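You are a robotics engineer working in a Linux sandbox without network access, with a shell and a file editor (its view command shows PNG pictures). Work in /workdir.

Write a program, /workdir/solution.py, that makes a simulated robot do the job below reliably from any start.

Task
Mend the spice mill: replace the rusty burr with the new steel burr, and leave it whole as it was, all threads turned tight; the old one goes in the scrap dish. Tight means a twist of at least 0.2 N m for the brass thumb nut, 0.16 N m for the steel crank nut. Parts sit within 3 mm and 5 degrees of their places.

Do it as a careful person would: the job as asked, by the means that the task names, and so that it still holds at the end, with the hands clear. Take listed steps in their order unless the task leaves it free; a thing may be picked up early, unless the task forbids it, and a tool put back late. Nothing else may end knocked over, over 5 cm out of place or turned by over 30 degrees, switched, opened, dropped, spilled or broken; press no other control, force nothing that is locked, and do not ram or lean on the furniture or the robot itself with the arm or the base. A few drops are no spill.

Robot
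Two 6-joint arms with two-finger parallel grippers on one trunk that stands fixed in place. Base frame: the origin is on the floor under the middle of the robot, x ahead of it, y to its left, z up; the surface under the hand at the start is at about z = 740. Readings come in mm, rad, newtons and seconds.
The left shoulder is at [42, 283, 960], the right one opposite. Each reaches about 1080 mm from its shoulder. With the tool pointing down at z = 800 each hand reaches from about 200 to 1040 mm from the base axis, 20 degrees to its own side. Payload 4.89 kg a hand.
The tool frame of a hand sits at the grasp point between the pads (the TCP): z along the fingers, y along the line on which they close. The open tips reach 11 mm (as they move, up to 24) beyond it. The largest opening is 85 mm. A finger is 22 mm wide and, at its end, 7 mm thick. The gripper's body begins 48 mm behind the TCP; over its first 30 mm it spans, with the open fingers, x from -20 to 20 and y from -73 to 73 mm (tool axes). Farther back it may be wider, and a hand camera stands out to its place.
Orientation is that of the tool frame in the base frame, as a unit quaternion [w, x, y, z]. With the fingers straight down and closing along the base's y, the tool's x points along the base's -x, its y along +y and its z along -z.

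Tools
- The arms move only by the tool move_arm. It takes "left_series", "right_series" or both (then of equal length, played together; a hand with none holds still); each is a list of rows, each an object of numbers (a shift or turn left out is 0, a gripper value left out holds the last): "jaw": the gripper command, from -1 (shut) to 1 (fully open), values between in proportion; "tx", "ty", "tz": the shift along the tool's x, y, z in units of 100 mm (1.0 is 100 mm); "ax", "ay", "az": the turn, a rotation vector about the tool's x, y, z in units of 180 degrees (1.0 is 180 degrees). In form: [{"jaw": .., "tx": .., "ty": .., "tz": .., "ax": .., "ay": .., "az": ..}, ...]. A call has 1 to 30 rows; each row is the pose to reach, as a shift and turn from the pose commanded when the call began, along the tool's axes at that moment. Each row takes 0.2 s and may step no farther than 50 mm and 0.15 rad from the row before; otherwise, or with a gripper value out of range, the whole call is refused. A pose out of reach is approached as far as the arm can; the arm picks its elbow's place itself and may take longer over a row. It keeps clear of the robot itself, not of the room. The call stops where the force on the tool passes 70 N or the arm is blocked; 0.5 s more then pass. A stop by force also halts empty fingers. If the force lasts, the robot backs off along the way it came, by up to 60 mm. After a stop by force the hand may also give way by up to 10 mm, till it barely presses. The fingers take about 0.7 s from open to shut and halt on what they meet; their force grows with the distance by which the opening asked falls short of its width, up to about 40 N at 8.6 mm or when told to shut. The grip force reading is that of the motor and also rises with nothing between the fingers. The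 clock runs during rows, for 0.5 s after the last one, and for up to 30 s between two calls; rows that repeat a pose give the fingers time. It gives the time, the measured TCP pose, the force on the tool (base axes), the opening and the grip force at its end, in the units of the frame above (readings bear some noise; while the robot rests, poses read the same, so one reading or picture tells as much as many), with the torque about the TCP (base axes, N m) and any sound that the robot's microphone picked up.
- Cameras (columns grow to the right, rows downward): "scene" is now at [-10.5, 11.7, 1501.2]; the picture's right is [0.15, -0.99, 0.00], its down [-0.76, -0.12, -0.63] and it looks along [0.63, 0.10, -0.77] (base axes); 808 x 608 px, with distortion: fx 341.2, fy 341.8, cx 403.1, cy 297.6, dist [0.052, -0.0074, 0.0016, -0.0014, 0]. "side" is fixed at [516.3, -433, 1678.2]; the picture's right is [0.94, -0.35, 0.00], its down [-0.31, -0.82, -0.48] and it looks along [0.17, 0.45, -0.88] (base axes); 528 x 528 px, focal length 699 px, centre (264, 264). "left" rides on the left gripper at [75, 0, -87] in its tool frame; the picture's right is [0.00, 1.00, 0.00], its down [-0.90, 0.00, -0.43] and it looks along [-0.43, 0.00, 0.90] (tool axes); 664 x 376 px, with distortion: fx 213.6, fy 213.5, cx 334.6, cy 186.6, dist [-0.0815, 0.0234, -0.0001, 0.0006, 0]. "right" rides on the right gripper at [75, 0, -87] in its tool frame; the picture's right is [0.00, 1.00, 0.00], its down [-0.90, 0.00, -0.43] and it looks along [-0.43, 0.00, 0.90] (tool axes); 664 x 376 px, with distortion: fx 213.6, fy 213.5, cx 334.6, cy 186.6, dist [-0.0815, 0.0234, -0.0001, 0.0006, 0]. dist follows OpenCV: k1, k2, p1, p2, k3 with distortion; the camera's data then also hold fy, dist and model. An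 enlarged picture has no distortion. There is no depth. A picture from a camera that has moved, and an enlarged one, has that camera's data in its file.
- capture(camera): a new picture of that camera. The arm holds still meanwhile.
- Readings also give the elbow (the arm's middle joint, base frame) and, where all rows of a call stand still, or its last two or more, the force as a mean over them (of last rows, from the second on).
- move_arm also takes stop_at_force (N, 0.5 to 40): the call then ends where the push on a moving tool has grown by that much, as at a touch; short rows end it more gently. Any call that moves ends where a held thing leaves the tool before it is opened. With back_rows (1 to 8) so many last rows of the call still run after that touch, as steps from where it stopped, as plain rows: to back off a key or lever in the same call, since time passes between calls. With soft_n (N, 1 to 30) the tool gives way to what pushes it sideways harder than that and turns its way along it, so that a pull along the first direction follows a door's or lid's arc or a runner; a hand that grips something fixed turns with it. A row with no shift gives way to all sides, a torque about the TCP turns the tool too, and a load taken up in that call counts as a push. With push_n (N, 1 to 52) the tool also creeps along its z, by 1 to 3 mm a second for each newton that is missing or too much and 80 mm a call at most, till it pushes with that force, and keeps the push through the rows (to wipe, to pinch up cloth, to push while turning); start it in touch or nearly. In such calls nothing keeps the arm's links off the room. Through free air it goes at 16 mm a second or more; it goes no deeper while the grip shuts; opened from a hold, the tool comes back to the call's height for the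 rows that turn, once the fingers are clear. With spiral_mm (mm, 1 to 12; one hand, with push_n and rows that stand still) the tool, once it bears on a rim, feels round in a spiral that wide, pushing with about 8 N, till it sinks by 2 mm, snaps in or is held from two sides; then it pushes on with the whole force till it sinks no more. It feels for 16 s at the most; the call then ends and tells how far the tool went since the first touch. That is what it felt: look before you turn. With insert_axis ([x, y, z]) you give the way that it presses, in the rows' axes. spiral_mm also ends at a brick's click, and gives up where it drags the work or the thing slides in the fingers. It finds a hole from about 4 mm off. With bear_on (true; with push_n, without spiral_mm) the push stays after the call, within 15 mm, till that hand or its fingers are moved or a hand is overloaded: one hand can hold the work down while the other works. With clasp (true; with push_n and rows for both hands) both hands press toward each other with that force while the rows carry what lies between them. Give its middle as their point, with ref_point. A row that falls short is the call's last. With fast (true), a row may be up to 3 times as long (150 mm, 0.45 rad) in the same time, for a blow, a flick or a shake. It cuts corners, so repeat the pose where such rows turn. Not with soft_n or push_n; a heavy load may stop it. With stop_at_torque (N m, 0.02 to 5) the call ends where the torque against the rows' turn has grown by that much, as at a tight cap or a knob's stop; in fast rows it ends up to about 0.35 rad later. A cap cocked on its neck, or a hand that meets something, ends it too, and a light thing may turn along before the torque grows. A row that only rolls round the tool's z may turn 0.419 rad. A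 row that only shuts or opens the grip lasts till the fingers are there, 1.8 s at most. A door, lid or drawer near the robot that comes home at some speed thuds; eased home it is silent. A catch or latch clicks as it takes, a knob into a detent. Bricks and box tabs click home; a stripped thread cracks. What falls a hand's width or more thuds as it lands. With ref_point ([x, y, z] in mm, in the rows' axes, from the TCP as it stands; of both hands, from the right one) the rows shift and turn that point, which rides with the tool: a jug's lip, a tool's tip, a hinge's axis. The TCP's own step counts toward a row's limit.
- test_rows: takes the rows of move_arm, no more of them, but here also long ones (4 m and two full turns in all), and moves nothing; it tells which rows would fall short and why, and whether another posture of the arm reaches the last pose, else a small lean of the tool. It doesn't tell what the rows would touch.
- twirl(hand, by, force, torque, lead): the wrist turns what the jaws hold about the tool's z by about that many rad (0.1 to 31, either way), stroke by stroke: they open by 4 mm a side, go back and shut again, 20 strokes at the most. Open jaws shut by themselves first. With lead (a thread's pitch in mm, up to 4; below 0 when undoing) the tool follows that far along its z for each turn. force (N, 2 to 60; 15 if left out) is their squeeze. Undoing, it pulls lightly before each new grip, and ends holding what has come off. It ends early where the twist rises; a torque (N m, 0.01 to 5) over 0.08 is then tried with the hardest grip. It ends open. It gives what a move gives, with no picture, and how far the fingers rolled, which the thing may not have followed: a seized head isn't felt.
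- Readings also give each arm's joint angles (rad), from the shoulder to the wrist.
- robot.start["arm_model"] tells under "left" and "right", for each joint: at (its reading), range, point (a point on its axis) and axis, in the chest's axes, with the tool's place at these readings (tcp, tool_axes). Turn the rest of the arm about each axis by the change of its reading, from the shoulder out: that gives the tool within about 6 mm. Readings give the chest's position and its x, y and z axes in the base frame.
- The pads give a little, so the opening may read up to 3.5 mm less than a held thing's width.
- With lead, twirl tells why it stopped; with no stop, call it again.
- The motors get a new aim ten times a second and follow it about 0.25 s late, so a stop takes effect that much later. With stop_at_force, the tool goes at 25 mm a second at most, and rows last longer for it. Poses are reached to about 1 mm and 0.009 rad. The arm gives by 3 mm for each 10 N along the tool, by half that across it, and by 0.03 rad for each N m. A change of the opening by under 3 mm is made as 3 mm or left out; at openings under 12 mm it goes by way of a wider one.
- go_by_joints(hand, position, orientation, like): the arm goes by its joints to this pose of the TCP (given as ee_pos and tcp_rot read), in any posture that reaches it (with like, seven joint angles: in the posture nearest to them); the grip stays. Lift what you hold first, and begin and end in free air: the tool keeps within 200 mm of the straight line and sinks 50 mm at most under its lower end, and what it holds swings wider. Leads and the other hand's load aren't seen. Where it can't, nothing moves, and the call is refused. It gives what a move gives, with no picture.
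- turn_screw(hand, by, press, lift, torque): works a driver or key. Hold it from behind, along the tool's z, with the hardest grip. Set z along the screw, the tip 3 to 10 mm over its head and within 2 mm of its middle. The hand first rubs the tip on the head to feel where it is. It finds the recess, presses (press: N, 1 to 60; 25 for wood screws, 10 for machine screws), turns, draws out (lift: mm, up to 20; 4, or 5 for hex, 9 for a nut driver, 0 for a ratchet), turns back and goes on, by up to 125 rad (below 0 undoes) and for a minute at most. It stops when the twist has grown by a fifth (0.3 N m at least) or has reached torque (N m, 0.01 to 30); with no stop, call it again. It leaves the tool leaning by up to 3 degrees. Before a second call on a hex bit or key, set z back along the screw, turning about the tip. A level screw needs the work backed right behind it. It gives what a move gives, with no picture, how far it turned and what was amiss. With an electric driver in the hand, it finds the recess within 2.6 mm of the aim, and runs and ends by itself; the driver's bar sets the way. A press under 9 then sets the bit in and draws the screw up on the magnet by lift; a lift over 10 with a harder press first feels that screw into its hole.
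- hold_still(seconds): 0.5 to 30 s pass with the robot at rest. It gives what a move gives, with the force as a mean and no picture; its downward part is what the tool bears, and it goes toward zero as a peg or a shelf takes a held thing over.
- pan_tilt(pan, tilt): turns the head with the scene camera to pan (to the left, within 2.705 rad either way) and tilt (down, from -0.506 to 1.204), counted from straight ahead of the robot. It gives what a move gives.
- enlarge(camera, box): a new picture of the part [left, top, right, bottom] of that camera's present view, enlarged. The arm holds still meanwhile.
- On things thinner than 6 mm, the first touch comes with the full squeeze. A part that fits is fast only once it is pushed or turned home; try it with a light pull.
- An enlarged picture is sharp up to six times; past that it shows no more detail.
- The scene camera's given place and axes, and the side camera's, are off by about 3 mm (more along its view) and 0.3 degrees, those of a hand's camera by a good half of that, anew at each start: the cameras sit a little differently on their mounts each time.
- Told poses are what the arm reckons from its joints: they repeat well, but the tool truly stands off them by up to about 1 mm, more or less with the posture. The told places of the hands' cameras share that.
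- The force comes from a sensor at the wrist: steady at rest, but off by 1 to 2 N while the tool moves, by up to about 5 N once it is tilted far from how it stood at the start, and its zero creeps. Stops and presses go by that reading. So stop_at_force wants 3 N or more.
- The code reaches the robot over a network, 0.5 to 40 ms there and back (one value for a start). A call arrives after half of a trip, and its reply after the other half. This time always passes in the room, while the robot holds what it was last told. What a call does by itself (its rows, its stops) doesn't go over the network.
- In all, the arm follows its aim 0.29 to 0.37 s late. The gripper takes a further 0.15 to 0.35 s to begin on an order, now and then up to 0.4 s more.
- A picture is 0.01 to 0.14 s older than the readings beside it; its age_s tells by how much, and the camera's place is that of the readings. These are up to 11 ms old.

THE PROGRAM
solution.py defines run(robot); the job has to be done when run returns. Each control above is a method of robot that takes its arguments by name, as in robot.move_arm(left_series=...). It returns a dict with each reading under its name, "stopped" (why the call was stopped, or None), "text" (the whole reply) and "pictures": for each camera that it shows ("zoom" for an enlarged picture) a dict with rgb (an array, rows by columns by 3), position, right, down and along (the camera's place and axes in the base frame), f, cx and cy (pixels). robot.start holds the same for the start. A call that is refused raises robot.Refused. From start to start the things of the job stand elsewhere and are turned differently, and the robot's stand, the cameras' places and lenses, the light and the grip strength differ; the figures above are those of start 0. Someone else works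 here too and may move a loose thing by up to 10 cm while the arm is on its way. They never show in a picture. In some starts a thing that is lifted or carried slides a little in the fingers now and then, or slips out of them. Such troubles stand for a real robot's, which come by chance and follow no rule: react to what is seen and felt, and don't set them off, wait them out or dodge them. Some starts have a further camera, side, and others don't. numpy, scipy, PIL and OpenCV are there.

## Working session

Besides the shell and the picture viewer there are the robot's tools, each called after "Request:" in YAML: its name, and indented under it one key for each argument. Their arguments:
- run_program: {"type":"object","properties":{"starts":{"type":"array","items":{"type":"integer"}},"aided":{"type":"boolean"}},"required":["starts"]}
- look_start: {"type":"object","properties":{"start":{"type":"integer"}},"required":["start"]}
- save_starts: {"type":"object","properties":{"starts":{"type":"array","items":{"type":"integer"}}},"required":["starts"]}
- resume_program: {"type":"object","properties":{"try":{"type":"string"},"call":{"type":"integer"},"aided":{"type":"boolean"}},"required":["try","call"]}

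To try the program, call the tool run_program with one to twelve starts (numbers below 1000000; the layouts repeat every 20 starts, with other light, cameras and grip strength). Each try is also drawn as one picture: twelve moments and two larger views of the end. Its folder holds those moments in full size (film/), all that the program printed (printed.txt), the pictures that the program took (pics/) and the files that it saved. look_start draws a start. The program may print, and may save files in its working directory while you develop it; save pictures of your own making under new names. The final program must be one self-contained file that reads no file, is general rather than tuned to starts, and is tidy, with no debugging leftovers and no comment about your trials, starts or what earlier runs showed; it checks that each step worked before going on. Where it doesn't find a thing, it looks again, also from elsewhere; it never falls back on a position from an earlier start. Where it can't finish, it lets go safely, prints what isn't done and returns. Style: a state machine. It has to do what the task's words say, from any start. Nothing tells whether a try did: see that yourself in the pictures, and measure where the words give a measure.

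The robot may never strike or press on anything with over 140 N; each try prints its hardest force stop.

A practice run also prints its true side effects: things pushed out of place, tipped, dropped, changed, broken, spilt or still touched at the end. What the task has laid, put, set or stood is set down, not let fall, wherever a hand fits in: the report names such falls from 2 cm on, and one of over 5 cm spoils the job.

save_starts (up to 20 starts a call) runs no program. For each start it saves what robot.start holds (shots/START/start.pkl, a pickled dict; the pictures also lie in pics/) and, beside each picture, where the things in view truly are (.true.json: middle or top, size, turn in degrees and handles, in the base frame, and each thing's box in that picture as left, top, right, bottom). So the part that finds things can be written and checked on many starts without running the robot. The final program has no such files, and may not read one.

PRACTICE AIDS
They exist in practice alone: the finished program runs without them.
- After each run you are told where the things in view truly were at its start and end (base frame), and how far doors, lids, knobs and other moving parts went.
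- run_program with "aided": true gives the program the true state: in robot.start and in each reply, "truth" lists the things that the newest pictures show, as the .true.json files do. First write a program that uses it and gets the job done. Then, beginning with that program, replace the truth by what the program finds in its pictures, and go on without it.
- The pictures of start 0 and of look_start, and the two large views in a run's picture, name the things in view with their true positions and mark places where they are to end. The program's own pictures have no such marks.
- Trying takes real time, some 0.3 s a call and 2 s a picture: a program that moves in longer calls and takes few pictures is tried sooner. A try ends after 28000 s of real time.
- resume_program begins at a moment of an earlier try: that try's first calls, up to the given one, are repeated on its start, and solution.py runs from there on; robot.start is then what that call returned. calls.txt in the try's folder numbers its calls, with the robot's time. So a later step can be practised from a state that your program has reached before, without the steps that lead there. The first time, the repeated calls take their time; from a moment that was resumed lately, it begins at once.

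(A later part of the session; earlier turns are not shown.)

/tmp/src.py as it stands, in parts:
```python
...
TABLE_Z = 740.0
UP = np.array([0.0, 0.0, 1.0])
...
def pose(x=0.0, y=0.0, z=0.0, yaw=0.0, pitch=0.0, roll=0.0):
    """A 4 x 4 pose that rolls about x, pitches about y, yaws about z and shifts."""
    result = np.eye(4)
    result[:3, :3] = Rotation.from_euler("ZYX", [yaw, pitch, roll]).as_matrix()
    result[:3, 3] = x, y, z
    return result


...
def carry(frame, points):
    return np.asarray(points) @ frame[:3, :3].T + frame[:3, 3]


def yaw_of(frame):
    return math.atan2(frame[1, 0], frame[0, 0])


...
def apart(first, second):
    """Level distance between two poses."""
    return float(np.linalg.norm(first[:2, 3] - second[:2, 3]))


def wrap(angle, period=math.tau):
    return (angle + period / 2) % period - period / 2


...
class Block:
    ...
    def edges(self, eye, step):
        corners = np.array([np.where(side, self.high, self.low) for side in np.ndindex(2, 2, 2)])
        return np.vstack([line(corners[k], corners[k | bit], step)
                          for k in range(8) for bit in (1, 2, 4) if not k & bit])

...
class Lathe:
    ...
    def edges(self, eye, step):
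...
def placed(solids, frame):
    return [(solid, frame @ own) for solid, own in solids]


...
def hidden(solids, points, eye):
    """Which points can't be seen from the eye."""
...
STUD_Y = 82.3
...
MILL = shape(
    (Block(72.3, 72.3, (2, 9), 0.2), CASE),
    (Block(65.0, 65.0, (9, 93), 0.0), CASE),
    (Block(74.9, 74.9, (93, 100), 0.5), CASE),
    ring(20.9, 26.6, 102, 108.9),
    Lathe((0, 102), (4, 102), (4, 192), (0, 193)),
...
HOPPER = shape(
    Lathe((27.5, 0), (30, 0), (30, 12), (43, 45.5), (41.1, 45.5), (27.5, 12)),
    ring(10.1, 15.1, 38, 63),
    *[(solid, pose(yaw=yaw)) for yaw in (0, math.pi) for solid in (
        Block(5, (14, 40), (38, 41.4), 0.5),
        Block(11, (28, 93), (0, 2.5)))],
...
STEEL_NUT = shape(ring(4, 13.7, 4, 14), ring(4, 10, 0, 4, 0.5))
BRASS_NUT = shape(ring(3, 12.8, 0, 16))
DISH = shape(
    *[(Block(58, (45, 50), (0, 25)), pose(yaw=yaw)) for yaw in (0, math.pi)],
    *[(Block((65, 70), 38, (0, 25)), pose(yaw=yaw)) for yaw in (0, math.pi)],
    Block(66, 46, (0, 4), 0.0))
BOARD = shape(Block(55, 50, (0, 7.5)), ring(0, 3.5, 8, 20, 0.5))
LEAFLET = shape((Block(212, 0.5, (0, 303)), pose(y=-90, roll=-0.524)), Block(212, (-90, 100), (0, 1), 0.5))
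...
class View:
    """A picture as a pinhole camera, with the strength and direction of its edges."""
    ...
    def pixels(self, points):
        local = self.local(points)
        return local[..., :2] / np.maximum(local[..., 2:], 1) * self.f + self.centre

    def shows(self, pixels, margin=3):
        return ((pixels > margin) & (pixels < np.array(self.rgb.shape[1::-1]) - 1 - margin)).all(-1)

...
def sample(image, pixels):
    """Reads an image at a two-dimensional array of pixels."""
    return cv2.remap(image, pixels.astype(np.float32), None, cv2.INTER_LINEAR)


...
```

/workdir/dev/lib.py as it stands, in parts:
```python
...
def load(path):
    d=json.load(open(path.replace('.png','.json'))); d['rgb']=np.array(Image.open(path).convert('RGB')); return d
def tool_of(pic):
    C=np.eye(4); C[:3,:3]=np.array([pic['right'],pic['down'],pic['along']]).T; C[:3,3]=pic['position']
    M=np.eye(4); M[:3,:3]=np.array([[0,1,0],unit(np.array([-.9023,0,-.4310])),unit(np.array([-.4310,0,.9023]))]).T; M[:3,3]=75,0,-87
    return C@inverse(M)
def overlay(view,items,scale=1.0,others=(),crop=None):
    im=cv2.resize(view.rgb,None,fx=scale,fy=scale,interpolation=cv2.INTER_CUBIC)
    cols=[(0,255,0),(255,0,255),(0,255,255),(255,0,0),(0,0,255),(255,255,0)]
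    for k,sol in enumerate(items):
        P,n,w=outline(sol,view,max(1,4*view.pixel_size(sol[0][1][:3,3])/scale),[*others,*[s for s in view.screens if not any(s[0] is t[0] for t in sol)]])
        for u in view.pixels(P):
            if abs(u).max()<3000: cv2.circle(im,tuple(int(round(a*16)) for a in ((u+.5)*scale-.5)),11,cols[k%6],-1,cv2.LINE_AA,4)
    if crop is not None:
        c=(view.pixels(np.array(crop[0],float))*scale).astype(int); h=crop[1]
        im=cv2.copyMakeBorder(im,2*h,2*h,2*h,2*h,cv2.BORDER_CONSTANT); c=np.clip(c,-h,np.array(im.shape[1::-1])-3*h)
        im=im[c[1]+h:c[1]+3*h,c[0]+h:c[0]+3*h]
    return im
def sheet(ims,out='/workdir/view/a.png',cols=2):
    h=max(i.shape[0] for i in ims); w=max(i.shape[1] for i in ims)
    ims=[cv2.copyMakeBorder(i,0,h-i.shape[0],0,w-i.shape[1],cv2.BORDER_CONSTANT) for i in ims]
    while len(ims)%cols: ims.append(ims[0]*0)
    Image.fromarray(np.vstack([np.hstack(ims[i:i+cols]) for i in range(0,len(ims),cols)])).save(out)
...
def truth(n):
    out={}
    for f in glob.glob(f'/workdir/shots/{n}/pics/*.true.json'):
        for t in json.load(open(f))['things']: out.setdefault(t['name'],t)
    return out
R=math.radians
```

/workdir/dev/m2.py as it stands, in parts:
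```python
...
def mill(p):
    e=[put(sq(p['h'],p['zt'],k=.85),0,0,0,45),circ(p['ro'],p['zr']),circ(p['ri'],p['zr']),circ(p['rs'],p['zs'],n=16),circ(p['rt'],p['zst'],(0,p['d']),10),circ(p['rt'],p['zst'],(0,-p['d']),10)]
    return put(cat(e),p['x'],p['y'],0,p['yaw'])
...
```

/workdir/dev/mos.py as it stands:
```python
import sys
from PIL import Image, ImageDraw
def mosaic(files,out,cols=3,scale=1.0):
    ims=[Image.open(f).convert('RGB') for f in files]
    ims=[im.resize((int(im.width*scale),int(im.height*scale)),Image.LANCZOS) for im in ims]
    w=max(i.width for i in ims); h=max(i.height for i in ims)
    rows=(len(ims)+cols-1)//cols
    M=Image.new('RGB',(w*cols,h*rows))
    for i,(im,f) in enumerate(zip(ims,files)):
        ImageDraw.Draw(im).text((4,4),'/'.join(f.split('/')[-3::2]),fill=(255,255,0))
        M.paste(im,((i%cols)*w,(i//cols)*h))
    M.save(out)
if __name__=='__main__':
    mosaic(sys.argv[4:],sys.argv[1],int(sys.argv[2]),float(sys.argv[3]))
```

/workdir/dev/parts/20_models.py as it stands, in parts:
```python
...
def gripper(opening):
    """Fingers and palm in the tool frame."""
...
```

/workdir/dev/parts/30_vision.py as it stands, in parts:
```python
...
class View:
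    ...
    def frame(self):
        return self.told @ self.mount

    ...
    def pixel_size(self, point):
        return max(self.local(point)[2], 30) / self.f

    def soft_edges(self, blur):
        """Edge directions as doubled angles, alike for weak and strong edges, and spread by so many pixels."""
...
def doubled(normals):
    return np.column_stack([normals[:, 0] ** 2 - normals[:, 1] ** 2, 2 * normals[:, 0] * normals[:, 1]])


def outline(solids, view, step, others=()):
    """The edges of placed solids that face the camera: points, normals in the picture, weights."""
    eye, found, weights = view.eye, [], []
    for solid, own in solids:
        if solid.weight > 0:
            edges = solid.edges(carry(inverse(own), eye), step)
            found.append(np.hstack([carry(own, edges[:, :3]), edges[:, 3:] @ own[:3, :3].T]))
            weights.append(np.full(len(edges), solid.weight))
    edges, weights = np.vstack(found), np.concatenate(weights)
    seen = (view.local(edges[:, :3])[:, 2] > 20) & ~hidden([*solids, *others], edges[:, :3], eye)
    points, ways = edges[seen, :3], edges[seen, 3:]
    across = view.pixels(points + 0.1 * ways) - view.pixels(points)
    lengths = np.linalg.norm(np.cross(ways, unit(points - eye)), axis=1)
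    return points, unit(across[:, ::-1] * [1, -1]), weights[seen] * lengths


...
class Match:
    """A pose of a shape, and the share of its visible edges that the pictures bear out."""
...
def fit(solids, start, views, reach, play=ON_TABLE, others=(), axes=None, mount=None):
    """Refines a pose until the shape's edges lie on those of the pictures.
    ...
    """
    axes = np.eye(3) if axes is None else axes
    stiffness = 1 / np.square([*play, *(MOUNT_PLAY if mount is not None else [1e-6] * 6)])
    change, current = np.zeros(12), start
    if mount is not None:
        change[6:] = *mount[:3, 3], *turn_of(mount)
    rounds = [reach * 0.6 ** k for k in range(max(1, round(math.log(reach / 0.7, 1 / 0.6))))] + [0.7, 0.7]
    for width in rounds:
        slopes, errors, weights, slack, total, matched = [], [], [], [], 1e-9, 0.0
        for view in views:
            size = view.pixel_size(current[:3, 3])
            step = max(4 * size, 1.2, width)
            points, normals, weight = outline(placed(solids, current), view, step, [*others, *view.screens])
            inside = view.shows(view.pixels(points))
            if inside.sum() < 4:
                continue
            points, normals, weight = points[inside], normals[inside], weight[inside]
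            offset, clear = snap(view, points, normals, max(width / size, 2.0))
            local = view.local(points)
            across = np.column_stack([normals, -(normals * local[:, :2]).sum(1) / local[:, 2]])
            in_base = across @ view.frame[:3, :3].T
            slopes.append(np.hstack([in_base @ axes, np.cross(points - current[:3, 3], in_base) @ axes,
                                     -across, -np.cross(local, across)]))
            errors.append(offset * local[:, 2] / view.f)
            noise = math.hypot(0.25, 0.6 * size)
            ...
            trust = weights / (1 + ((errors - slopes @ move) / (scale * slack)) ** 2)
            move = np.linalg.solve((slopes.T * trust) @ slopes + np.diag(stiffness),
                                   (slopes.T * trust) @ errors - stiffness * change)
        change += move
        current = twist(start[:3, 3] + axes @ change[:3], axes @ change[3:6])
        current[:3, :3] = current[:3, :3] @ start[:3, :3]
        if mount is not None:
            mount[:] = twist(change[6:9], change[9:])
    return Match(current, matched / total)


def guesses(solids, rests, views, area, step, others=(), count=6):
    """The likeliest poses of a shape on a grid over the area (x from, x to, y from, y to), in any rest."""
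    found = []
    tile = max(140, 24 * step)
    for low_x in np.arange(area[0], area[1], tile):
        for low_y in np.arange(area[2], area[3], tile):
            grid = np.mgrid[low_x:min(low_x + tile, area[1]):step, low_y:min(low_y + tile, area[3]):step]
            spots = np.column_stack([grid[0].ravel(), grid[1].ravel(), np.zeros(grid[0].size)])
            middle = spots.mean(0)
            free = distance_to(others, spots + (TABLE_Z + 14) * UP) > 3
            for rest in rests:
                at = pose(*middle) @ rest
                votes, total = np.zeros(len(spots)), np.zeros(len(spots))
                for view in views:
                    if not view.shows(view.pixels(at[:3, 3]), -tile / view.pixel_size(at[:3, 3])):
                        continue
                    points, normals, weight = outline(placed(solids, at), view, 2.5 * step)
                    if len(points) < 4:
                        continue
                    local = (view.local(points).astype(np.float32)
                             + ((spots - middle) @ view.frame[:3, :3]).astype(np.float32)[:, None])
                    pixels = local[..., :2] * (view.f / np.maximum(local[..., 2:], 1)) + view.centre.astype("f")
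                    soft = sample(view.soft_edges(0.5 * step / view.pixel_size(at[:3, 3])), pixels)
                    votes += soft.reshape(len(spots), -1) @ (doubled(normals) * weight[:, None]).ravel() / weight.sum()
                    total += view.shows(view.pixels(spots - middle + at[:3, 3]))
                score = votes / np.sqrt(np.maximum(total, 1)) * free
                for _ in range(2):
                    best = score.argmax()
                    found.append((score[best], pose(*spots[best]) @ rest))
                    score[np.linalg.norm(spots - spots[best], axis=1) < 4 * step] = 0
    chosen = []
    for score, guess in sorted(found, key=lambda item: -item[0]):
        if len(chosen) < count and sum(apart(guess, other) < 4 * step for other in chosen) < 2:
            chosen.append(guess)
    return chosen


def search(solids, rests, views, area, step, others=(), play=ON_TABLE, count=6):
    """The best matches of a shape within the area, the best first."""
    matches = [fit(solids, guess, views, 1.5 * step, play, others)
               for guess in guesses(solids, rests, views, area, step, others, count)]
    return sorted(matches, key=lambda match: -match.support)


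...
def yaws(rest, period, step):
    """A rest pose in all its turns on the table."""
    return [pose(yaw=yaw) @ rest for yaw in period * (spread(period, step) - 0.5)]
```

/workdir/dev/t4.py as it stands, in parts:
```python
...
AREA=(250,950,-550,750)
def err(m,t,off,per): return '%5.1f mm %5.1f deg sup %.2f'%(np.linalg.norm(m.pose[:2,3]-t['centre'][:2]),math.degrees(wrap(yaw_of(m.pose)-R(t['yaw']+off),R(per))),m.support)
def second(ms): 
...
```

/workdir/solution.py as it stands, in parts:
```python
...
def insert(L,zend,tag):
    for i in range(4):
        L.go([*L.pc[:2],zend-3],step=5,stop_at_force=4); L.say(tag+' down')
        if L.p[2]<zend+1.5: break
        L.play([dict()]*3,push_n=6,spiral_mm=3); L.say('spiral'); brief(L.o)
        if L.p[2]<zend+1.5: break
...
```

```bash
cd /workdir; sed -i "s/^def err(m,t,off,per): return /def err(m,t,off,per): return 'none %s %.2f'%(show(m.pose),m.support) if t is None else /; s/tr\['\([a-z ]*\)'\]/tr.get('\1')/g" dev/t4.py
export OMP_NUM_THREADS=1 OPENBLAS_NUM_THREADS=1; python3 dev/t4.py 0 1 2 3 4 5 6 7 8 9 > /tmp/a.txt & python3 dev/t4.py 10 11 12 13 14 15 16 17 18 19 > /tmp/b.txt; wait; cat /tmp/a.txt /tmp/b.txt
```

```text
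0 mill   2.0 mm  -0.5 deg sup 0.52 (0.23) | leaf none (894.4 5.9 740.0 yaw -69.2 tilt 0.0) 0.53 (0.38) | dish none (658.7 -150.0 740.0 yaw -90.7 tilt 0.0) 0.42 (0.39) | board   1.4 mm   0.1 deg sup 0.55 (0.53) t 23 3 9 5
1 mill   1.8 mm   0.4 deg sup 0.50 (0.22) | leaf   7.6 mm   0.1 deg sup 0.65 (0.42) | dish none (717.5 -248.8 740.0 yaw -77.2 tilt 0.0) 0.45 (0.42) | board   2.5 mm  -0.1 deg sup 0.55 (0.40) t 20 2 7 4
2 mill   2.7 mm  -0.3 deg sup 0.55 (0.23) | leaf   9.1 mm   0.3 deg sup 0.73 (0.39) | dish 191.0 mm  88.5 deg sup 0.50 (0.46) | board   3.8 mm  -0.0 deg sup 0.52 (0.40) t 24 2 7 5
3 mill   1.5 mm   1.0 deg sup 0.47 (0.24) | leaf none (899.6 189.9 740.0 yaw -94.0 tilt 0.0) 0.74 (0.47) | dish none (871.2 34.2 740.0 yaw -4.4 tilt 0.0) 0.57 (0.40) | board   0.7 mm  -0.3 deg sup 0.60 (0.58) t 19 2 7 5
4 mill   0.5 mm  -0.2 deg sup 0.50 (0.24) | leaf none (935.4 177.8 740.0 yaw -83.8 tilt 0.0) 0.69 (0.47) | dish 230.4 mm  67.7 deg sup 0.52 (0.44) | board none (878.5 326.6 740.0 yaw -83.8 tilt 0.0) 0.53 (0.49) t 22 2 7 5
5 mill   4.8 mm  -0.8 deg sup 0.55 (0.22) | leaf none (890.3 58.1 740.0 yaw -82.9 tilt 0.0) 0.85 (0.48) | dish 253.7 mm -51.6 deg sup 0.54 (0.38) | board 207.5 mm  19.9 deg sup 0.59 (0.54) t 21 2 7 4
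6 mill   1.7 mm   2.1 deg sup 0.48 (0.25) | leaf   3.7 mm  -0.5 deg sup 0.72 (0.45) | dish 274.0 mm  66.1 deg sup 0.47 (0.45) | board 452.2 mm -78.1 deg sup 0.82 (0.62) t 19 2 7 4
7 mill   2.3 mm  -0.0 deg sup 0.49 (0.26) | leaf none (873.8 113.6 740.0 yaw -91.8 tilt 0.0) 0.46 (0.27) | dish none (681.8 -101.8 740.0 yaw -82.7 tilt 0.0) 0.34 (0.25) | board   2.9 mm   0.1 deg sup 0.54 (0.27) t 19 2 7 4
8 mill   1.8 mm  -0.6 deg sup 0.49 (0.24) | leaf none (809.3 191.1 740.0 yaw -91.1 tilt 0.0) 0.77 (0.48) | dish none (787.0 40.6 740.0 yaw 5.1 tilt 0.0) 0.52 (0.42) | board 415.5 mm -19.1 deg sup 0.98 (0.64) t 19 2 7 6
9 mill   1.8 mm   0.3 deg sup 0.53 (0.23) | leaf none (795.1 31.7 740.0 yaw -101.1 tilt 0.0) 0.68 (0.49) | dish   5.0 mm   0.2 deg sup 0.42 (0.27) | board 380.2 mm -46.3 deg sup 0.63 (0.53) t 20 3 10 5
10 mill   1.7 mm  -0.4 deg sup 0.52 (0.24) | leaf none (887.1 87.8 740.0 yaw -89.1 tilt 0.0) 0.71 (0.45) | dish 200.6 mm -81.4 deg sup 0.52 (0.43) | board   3.1 mm  -0.4 deg sup 0.62 (0.60) t 25 2 7 4
11 mill   1.3 mm   0.3 deg sup 0.52 (0.24) | leaf none (854.5 -0.9 740.0 yaw -93.6 tilt 0.0) 0.59 (0.35) | dish none (647.7 -152.5 740.0 yaw 89.4 tilt 0.0) 0.40 (0.27) | board none (624.2 312.5 740.0 yaw 63.9 tilt 0.0) 0.60 (0.44) t 20 2 7 4
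12 mill   0.3 mm   0.5 deg sup 0.54 (0.26) | leaf none (790.9 140.4 740.0 yaw -97.6 tilt 0.0) 0.66 (0.47) | dish 212.7 mm  87.2 deg sup 0.57 (0.50) | board   2.0 mm   0.2 deg sup 0.68 (0.39) t 18 2 7 4
13 mill   0.6 mm  -1.1 deg sup 0.49 (0.25) | leaf   4.9 mm   0.6 deg sup 0.62 (0.40) | dish 286.2 mm  79.1 deg sup 0.52 (0.44) | board 171.4 mm  26.7 deg sup 0.63 (0.59) t 24 2 7 4
14 mill   1.2 mm   0.5 deg sup 0.51 (0.23) | leaf   5.7 mm   0.2 deg sup 0.72 (0.49) | dish 218.4 mm  62.8 deg sup 0.53 (0.51) | board none (526.6 300.9 740.0 yaw -77.2 tilt 0.0) 0.58 (0.53) t 19 2 6 4
15 mill   3.4 mm   0.2 deg sup 0.53 (0.25) | leaf none (871.1 -48.6 740.0 yaw -99.8 tilt 0.0) 0.59 (0.36) | dish none (668.5 -140.4 740.0 yaw -82.9 tilt 0.0) 0.40 (0.39) | board   3.6 mm   0.3 deg sup 0.58 (0.52) t 19 2 7 4
16 mill   3.5 mm   0.0 deg sup 0.46 (0.21) | leaf   4.1 mm  -0.5 deg sup 0.73 (0.45) | dish 210.2 mm  75.1 deg sup 0.43 (0.43) | board 485.9 mm -69.8 deg sup 0.56 (0.51) t 19 2 7 4
17 mill   1.1 mm  -0.5 deg sup 0.48 (0.24) | leaf none (832.6 24.2 740.0 yaw -77.6 tilt 0.0) 0.71 (0.46) | dish 268.8 mm -48.5 deg sup 0.46 (0.38) | board 257.5 mm  46.3 deg sup 0.56 (0.37) t 18 2 7 5
18 mill   1.3 mm   0.3 deg sup 0.56 (0.22) | leaf none (771.8 38.3 740.0 yaw -88.9 tilt 0.0) 0.90 (0.50) | dish 227.1 mm -77.9 deg sup 0.55 (0.45) | board 208.3 mm   9.6 deg sup 0.68 (0.65) t 20 2 7 7
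19 mill   2.8 mm  -0.9 deg sup 0.53 (0.23) | leaf   4.3 mm   0.3 deg sup 0.74 (0.41) | dish   1.5 mm   0.1 deg sup 0.47 (0.31) | board   1.9 mm  -0.4 deg sup 0.50 (0.44) t 26 2 9 4
```

```bash
cd /workdir; python3 - <<'E'
import pickle,numpy as np
st=pickle.load(open('shots/3/start.pkl','rb'))
am=st['arm_model']
for s in am:
    if isinstance(am[s],dict):
        for k,v in am[s].items(): print(s,k,v)
    else: print(s,am[s])
print([k for k in st])
print(st['chest position'],st['chest axes'])
E
cat > dev/t5.py <<'E'
import sys; sys.path.insert(0,'/workdir/dev')
from lib import *
ims=[]
for n in map(int,sys.argv[1:]):
    st=pickle.load(open(f'shots/{n}/start.pkl','rb')); tr=truth(n); P=st['pictures']
    vs=[View(P['scene'])]+[View(P[s],None,placed(gripper(85),tool_of(P[s]))) for s in('left','right')]
    g=np.mgrid[1250:100:-5,950:-750:-5]; pts=np.dstack([g[0],g[1],0*g[0]+740.])
    c=np.array(tr['wooden spice mill']['centre'][:2]); r=np.linalg.norm(pts[...,:2]-c,axis=2)
    for v in vs[:2]:
        px=v.pixels(pts); col=np.log(sample(cv2.GaussianBlur(v.rgb,(0,0),1.0).astype('f'),px)+10); ok=v.shows(px)
        ref=np.median(col[ok&(r>130)&(r<260)],axis=0); d=col-ref
        a=d[...,0]-d[...,1]; b=d[...,1]-d[...,2]; 
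        ims.append(np.clip(np.exp(col)-10,0,255).astype('u1'))
        ims.append(np.clip(np.dstack([128+a*500,128+b*300,128+d[...,1]*120]),0,255).astype('u1')*ok[...,None].astype('u1'))
        print(n,'ref chroma',ref[0]-ref[1],ref[1]-ref[2])
sheet(ims,cols=4)
E
python3 dev/t5.py 3 11 17 18
```

```text
left at [-0.33144, -0.17104, 0.0, 1.83015, 1.66086, 1.57097, -0.33144]
left range [[-2.96706, 2.96706], [-1.65806, 1.95477], [0.0, 0.0], [0.03491, 2.86234], [-1.15192, 4.76475], [-2.96706, 2.96706], [-3.05433, 3.05433]]
left point [[60.0, 420.0, 0.0], [104.9, 289.5, 0.0], [104.9, 289.5, 0.0], [-6.1, 389.9, 418.8], [363.1, 516.9, 384.2], [404.5, 396.8, 384.2], [499.2, 429.4, 284.3]]
left axis [[0.0, 0.0, -1.0], [-0.3254, 0.9456, 0.0], [0.0, 0.0, 0.0], [-0.3254, 0.9456, 0.0], [0.3254, -0.9456, 0.0], [0.9456, 0.3254, 0.0016], [-0.0015, -0.0007, 1.0]]
left slides [False, False, False, False, False, False, False]
left tcp [499.4, 429.5, 142.3]
left tool_axes [[-1.0, -0.0001, -0.0015], [-0.0001, 1.0, 0.0007], [0.0015, 0.0007, -1.0]]
right at [0.4866, 0.11013, 0.0, 1.36031, 1.47009, 1.5708, 0.48573]
right range [[-2.96706, 2.96706], [-1.65806, 1.95477], [0.0, 0.0], [0.03491, 2.86234], [-1.15192, 4.76475], [-2.96706, 2.96706], [-3.05433, 3.05433]]
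right point [[60.0, -420.0, 0.0], [-4.5, -298.0, 0.0], [-4.5, -298.0, 0.0], [98.0, -392.0, 422.4], [442.8, -209.6, 461.7], [383.4, -97.3, 461.7], [471.8, -50.6, 361.7]]
right axis [[0.0, 0.0, 1.0], [-0.4676, 0.8839, 0.0], [0.0, 0.0, 0.0], [-0.4676, 0.8839, 0.0], [0.4676, -0.8839, 0.0], [-0.8839, -0.4676, 0.0003], [-0.0002, -0.0002, -1.0]]
right slides [False, False, False, False, False, False, False]
right tcp [471.7, -50.6, 219.6]
right tool_axes [[-1.0, -0.0008, 0.0002], [-0.0008, 1.0, -0.0002], [-0.0002, -0.0002, -1.0]]
['stopped', 'text', 'clock', 'left_ee_pos', 'left_tcp_rot', 'left_contact_force', 'left_ft_torque', 'left_opening', 'left_gripper_force', 'left_joint angles', 'left_elbow', 'right_ee_pos', 'right_tcp_rot', 'right_contact_force', 'right_ft_torque', 'right_opening', 'right_gripper_force', 'right_joint angles', 'right_elbow', 'chest position', 'chest axes', 'head pan, tilt', 'pictures', 'arm_model']
[-0.0, -0.1, 960.1] [[1.0, -0.0002, 0.0], [0.0002, 1.0, 0.0], [0.0, 0.0, 1.0]]
3 ref chroma 0.27903938 0.31889248
3 ref chroma 0.25064516 0.20577288
11 ref chroma 0.2758484 0.34820747
11 ref chroma 0.20511723 0.22886658
17 ref chroma 0.27596617 0.3311634
17 ref chroma 0.2919941 0.31303644
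18 ref chroma 0.20955276 0.30061817
18 ref chroma 0.19792604 0.22055769
```

View /workdir/view/a.png

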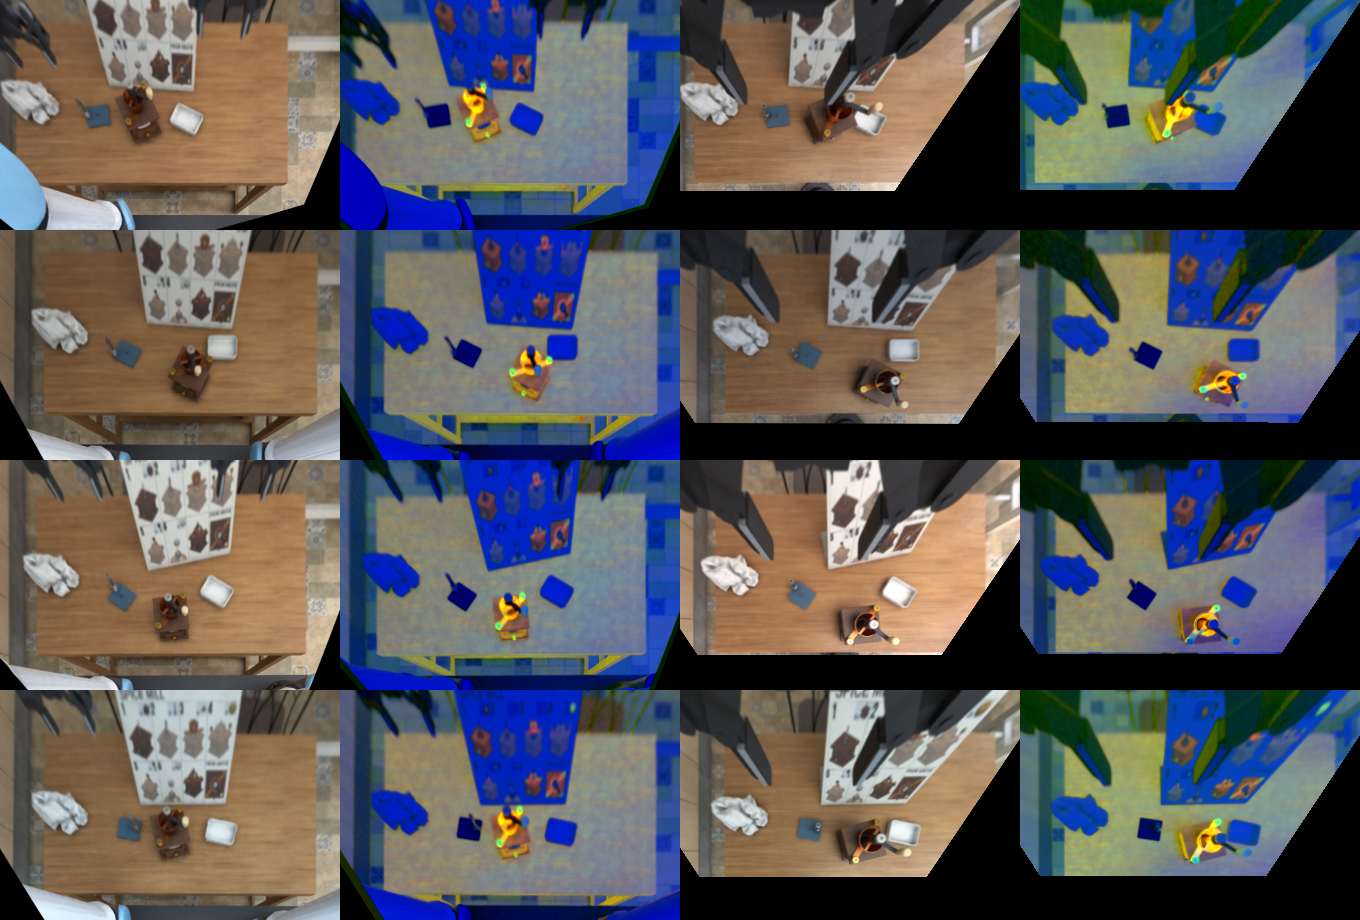

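```bash
cd /workdir; python3 - <<'E'
p='dev/parts/30_vision.py'; s=open(p).read()
a=s.index('def guesses('); b=s.index('def search(')
s=s[:a]+'''def guesses(solids, rests, views, area, step, others=(), count=6):
    """The likeliest poses of a shape on a grid over the area (x from, x to, y from, y to), in any rest."""
    found = []
    tile = max(140, 24 * step)
    for low_x in np.arange(area[0], area[1], tile):
        for low_y in np.arange(area[2], area[3], tile):
            grid = np.mgrid[low_x:min(low_x + tile, area[1]):step, low_y:min(low_y + tile, area[3]):step]
            spots = np.column_stack([grid[0].ravel(), grid[1].ravel(), np.zeros(grid[0].size)])
            probes = spots + (min(rest[2, 3] for rest in rests) + 14) * UP
            sights = [(view, view.shows(view.pixels(probes)) & ~hidden([*others, *view.screens], probes, view.eye))
                      for view in views]
            sights = [(view, seen) for view, seen in sights if seen.any()]
            if not sights:
                continue
            middle = spots.mean(0)
            for rest in rests:
                score = sum(seen * agreement(placed(solids, pose(*middle) @ rest), spots - middle, view, step)
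                            for view, seen in sights) / np.sqrt(1 + sum(seen for _, seen in sights))
                for _ in range(2):
                    best = score.argmax()
                    found.append((score[best], pose(*spots[best]) @ rest))
                    score[np.linalg.norm(spots - spots[best], axis=1) < 4 * step] = 0
    chosen = []
    for score, guess in sorted(found, key=lambda item: -item[0]):
        if len(chosen) < count and score > 0 and sum(apart(guess, other) < 4 * step for other in chosen) < 2:
            chosen.append(guess)
    return chosen


'''+s[b:]
s=s.replace('''def guesses(''','''def agreement(solids, shifts, view, step):
    """How well the outline of placed solids follows the picture's edges, for each of these small shifts."""
    points, normals, weight = outline(solids, view, 2.5 * step)
    if len(points) < 4:
        return np.zeros(len(shifts))
    local = view.local(points).astype("f") + (shifts @ view.frame[:3, :3]).astype("f")[:, None]
    pixels = local[..., :2] * (view.f / np.maximum(local[..., 2:], 1)) + view.centre.astype("f")
    soft = sample(view.soft_edges(0.5 * step / view.pixel_size(points.mean(0))), pixels)
    return soft.reshape(len(shifts), -1) @ (doubled(normals) * weight[:, None]).ravel() / weight.sum()


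def guesses(''',1)
s=s.replace('''            points, normals, weight = outline(placed(solids, current), view, step, [*others, *view.screens])
            inside = view.shows(view.pixels(points))
            if inside.sum() < 4:
                continue
''','''            points, normals, weight = outline(placed(solids, current), view, step)
            inside = view.shows(view.pixels(points)) & ~hidden([*others, *view.screens], points, view.eye)
            whole += weight.sum()
            if inside.sum() < 4:
                continue
''')
s=s.replace("slopes, errors, weights, slack, total, matched = [], [], [], [], 1e-9, 0.0","slopes, errors, weights, slack = [], [], [], []\n        whole = total = matched = 0.0")
s=s.replace("return Match(current, matched / total)","return Match(current, matched / max(total, 0.5 * whole))")
s=s.replace("def outline(solids, view, step, others=()):","def outline(solids, view, step):").replace("~hidden([*solids, *others], edges[:, :3], eye)","~hidden(solids, edges[:, :3], eye)")
s+='''

def colour_at(views, points, others=()):
    """The middle colour of these points as logarithms of red, green and blue, or None if none is in sight."""
    for view in views:
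        pixels = view.pixels(points)
        seen = view.shows(pixels) & ~hidden([*others, *view.screens], points, view.eye)
        if seen.mean() > 0.4:
            return np.median(np.log(sample(view.rgb, pixels[None, seen])[0] + 10.0), axis=0)
    return None


class TableMap:
    """The table top as a grid: how far each cell is from the table's edge and from whatever lies on it."""

    CELL = 5.0

    def __init__(self, view, centre, solids):
        grid = np.mgrid[100:1300:self.CELL, -900:1100:self.CELL]
        self.cells = np.dstack([grid[0], grid[1], np.full(grid[0].shape, TABLE_Z)])
        pixels = view.pixels(self.cells)
        colour = np.log(sample(cv2.GaussianBlur(view.rgb, (0, 0), 1.0), pixels) + 10.0)
        covered = hidden(solids, self.cells.reshape(-1, 3) + UP, view.eye).reshape(grid[0].shape)
        covered = ndimage.binary_dilation(covered, iterations=3)
        near = np.linalg.norm(self.cells - centre, axis=2) < 260
        self.wood = np.median(colour[near & ~covered & view.shows(pixels)], axis=0)
        offset = colour - self.wood
        wooden = (np.abs(offset[..., 0] - offset[..., 2]) < 0.2) & (np.abs(offset[..., 1]) < 0.4)
        patches, _ = ndimage.label(ndimage.binary_opening(wooden, iterations=6))
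        top = patches == np.bincount(patches[near & (patches > 0)], minlength=2).argmax()
        corners = cv2.boxPoints(cv2.minAreaRect(np.argwhere(top)[:, ::-1].astype("f")))
        on_table = cv2.fillConvexPoly(np.zeros(top.shape, np.uint8), np.round(corners).astype(np.int32), 1)
        self.to_edge = ndimage.distance_transform_edt(on_table) * self.CELL
        clutter = ndimage.binary_opening(~wooden & ~covered & (self.to_edge > 15), iterations=2)
        self.to_clutter = ndimage.distance_transform_edt(~clutter) * self.CELL
        low, high = self.cells[on_table > 0].min(0), self.cells[on_table > 0].max(0)
        self.area = low[0], high[0], low[1], high[1]
'''
open(p,'w').write(s)
p='dev/lib.py'; s=open(p).read()
s=s.replace("P,n,w=outline(sol,view,max(1,4*view.pixel_size(sol[0][1][:3,3])/scale),[*others,*[s for s in view.screens if not any(s[0] is t[0] for t in sol)]])","P,n,w=outline(sol,view,max(1,4*view.pixel_size(sol[0][1][:3,3])/scale)); P=P[~hidden([*others,*[s for s in view.screens if not any(s[0] is t[0] for t in sol)]],P,view.eye)]")
open(p,'w').write(s)
E
cat > dev/t4.py <<'E'
import sys; sys.path.insert(0,'/workdir/dev')
from lib import *
full=MILL+placed(HOPPER,pose(z=102))+placed(STEEL_NUT,pose(z=180))+placed(BRASS_NUT,pose(0,STUD_Y,105))+placed(BRASS_NUT,pose(0,-STUD_Y,105))
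flat=pose(z=740)
def err(m,t,off,per): return 'none (%4.0f %4.0f) sup %.2f'%(*m.pose[:2,3],m.support) if t is None else '%5.1f mm %5.1f deg sup %.2f'%(np.linalg.norm(m.pose[:2,3]-t['centre'][:2]),math.degrees(wrap(yaw_of(m.pose)-R(t['yaw']+off),R(per))),m.support)
def second(ms): 
    o=[m.support for m in ms if apart(m.pose,ms[0].pose)>25]; return '(%.2f)'%(o[0] if o else 0)
ims=[]
for n in map(int,sys.argv[2:]):
    st=pickle.load(open(f'shots/{n}/start.pkl','rb')); tr=truth(n); P=st['pictures']
    vs=[View(P['scene'])]+[View(P[s],None,placed(gripper(85),tool_of(P[s]))) for s in('left','right')]
    t=tr['wooden spice mill']; mill=fit(full,pose(*t['centre'][:2],740,R(t['yaw']+135)),vs,6)
    oth=placed(full,mill.pose); t1=time.time()
    ls=search(LEAFLET,yaws(flat,math.tau,0.07)[13:32],vs,(600,1200,-400,600),14,oth); t2=time.time()
    oth+=placed(LEAFLET,ls[0].pose)
    tm=TableMap(vs[0],mill.pose[:3,3],oth)
    ds=search(DISH,yaws(flat,math.pi,0.15),vs,tm.area,8,oth); t3=time.time()
    bs=search(BOARD,yaws(flat,math.pi,0.15),vs,tm.area,8,oth+placed(DISH,ds[0].pose)); t4=time.time()
    g=np.array([(x,y,7) for x in(-35,-18,18,35) for y in(-25,0,25)],float)
    col=lambda m: (lambda c: None if c is None else (c-tm.wood).round(2))(colour_at(vs,carry(m.pose,g),oth))
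    print(n,np.array(tm.area),'| dish',err(ds[0],tr.get('scrap dish'),0,180),second(ds),col(ds[0]),'| board',err(bs[0],tr.get('spare part board'),0,180),second(bs),col(bs[0]),'t %.0f %.0f %.0f'%(t2-t1,t3-t2,t4-t3),flush=True)
    ims.append(np.dstack([np.clip(tm.to_edge*3,0,255),np.clip(tm.to_clutter*6,0,255)*(tm.to_edge>0),0*tm.to_edge]).astype('u1')[::-2,::-2])
sheet(ims,sys.argv[1],cols=5)
E
export OMP_NUM_THREADS=1 OPENBLAS_NUM_THREADS=1; python3 dev/t4.py view/b.png 0 1 2 3 4 5 6 7 8 9 > /tmp/a.txt & python3 dev/t4.py view/c.png 10 11 12 13 14 15 16 17 18 19 > /tmp/b.txt; wait; cat /tmp/a.txt /tmp/b.txt; python3 dev/mos.py view/a.png 1 1 view/b.png view/c.png
```

```text
0 [ 295. 1150. -630.  755.] | dish none ( 659 -150) sup 0.41 (0.26) [0.31 0.6  0.97] | board   1.4 mm   0.1 deg sup 0.55 (0.35) [-0.74 -0.18  0.36] t 3 10 5
1 [ 355. 1195. -680.  690.] | dish none ( 716 -242) sup 0.43 (0.22) [0.39 0.68 1.03] | board   2.5 mm  -0.1 deg sup 0.55 (0.42) [-0.79 -0.21  0.32] t 2 9 6
2 [ 215. 1035. -630.  740.] | dish   2.8 mm   0.3 deg sup 0.46 (0.30) [0.38 0.66 1.01] | board   3.8 mm  -0.0 deg sup 0.52 (0.39) [-0.78 -0.21  0.34] t 2 9 5
3 [ 300. 1155. -495.  880.] | dish none ( 638   29) sup 0.37 (0.28) [0.39 0.67 0.99] | board   0.7 mm  -0.3 deg sup 0.60 (0.29) [-0.81 -0.27  0.24] t 2 11 5
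4 [ 355. 1185. -525.  845.] | dish   6.2 mm  -1.5 deg sup 0.44 (0.32) [0.35 0.65 0.99] | board none ( 705  443) sup 0.48 (0.47) [-0.76 -0.23  0.25] t 3 9 5
5 [ 300. 1155. -640.  740.] | dish   4.1 mm   7.3 deg sup 0.37 (0.24) [0.37 0.65 0.99] | board   4.6 mm   0.1 deg sup 0.54 (0.34) [-0.82 -0.25  0.28] t 2 10 6
6 [ 255. 1130. -585.  825.] | dish   3.8 mm  -0.6 deg sup 0.45 (0.25) [0.38 0.68 1.01] | board   3.0 mm  -0.0 deg sup 0.51 (0.34) [-0.78 -0.21  0.31] t 2 11 6
7 [ 310. 1165. -540.  845.] | dish none ( 684 -101) sup 0.35 (0.24) [0.4  0.7  1.04] | board   2.9 mm   0.1 deg sup 0.54 (0.37) [-0.78 -0.2   0.32] t 3 10 6
8 [ 245. 1120. -510.  905.] | dish none ( 638  -28) sup 0.43 (0.29) [0.39 0.69 1.01] | board   2.6 mm   0.2 deg sup 0.64 (0.39) [-0.83 -0.25  0.27] t 2 11 5
9 [ 220. 1065. -635.  765.] | dish   5.1 mm   0.4 deg sup 0.42 (0.26) [0.37 0.67 0.98] | board   1.9 mm  -0.5 deg sup 0.53 (0.42) [-0.76 -0.19  0.31] t 2 11 6
10 [ 300. 1155. -540.  850.] | dish   2.6 mm   0.1 deg sup 0.43 (0.29) [0.32 0.62 0.97] | board   3.1 mm  -0.4 deg sup 0.62 (0.44) [-0.83 -0.25  0.29] t 2 9 5
11 [ 300. 1155. -640.  750.] | dish none ( 647 -153) sup 0.41 (0.21) [0.37 0.66 0.99] | board none ( 624  313) sup 0.60 (0.28) [-0.77 -0.2   0.31] t 2 9 5
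12 [ 180. 1115. -550.  875.] | dish   5.3 mm   1.6 deg sup 0.41 (0.24) [0.37 0.66 0.99] | board   2.0 mm   0.2 deg sup 0.68 (0.46) [-0.78 -0.23  0.29] t 2 9 6
13 [ 185. 1025. -585.  800.] | dish   3.5 mm  -0.1 deg sup 0.44 (0.26) [0.41 0.68 1.02] | board   0.1 mm  -0.5 deg sup 0.59 (0.41) [-0.77 -0.21  0.32] t 3 11 5
14 [ 170. 1295. -650.  810.] | dish   5.8 mm  -1.0 deg sup 0.47 (0.22) [0.5  0.76 1.05] | board none ( 527  301) sup 0.58 (0.36) [-0.69 -0.16  0.3 ] t 2 10 6
15 [ 305. 1165. -635.  770.] | dish none ( 668 -140) sup 0.41 (0.24) [0.35 0.63 0.97] | board   3.6 mm   0.3 deg sup 0.58 (0.25) [-0.76 -0.21  0.31] t 2 9 6
16 [ 290. 1155. -685.  695.] | dish   2.3 mm  -0.4 deg sup 0.42 (0.29) [0.36 0.65 0.98] | board   0.9 mm  -0.2 deg sup 0.51 (0.45) [-0.76 -0.21  0.29] t 3 11 6
17 [ 260. 1095. -585.  800.] | dish   1.5 mm  -1.7 deg sup 0.41 (0.18) [0.4  0.7  1.01] | board 491.9 mm   2.7 deg sup 0.39 (0.38) [0.35 0.65 0.97] t 3 10 5
18 [ 210. 1055. -630.  765.] | dish   5.7 mm   0.0 deg sup 0.45 (0.22) [0.35 0.64 0.97] | board   0.3 mm   0.5 deg sup 0.65 (0.30) [-0.85 -0.3   0.21] t 3 11 6
19 [ 200. 1050. -545.  840.] | dish   1.3 mm   0.1 deg sup 0.47 (0.19) [0.36 0.64 0.98] | board   1.9 mm  -0.4 deg sup 0.50 (0.44) [-0.76 -0.21  0.32] t 2 10 6
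```

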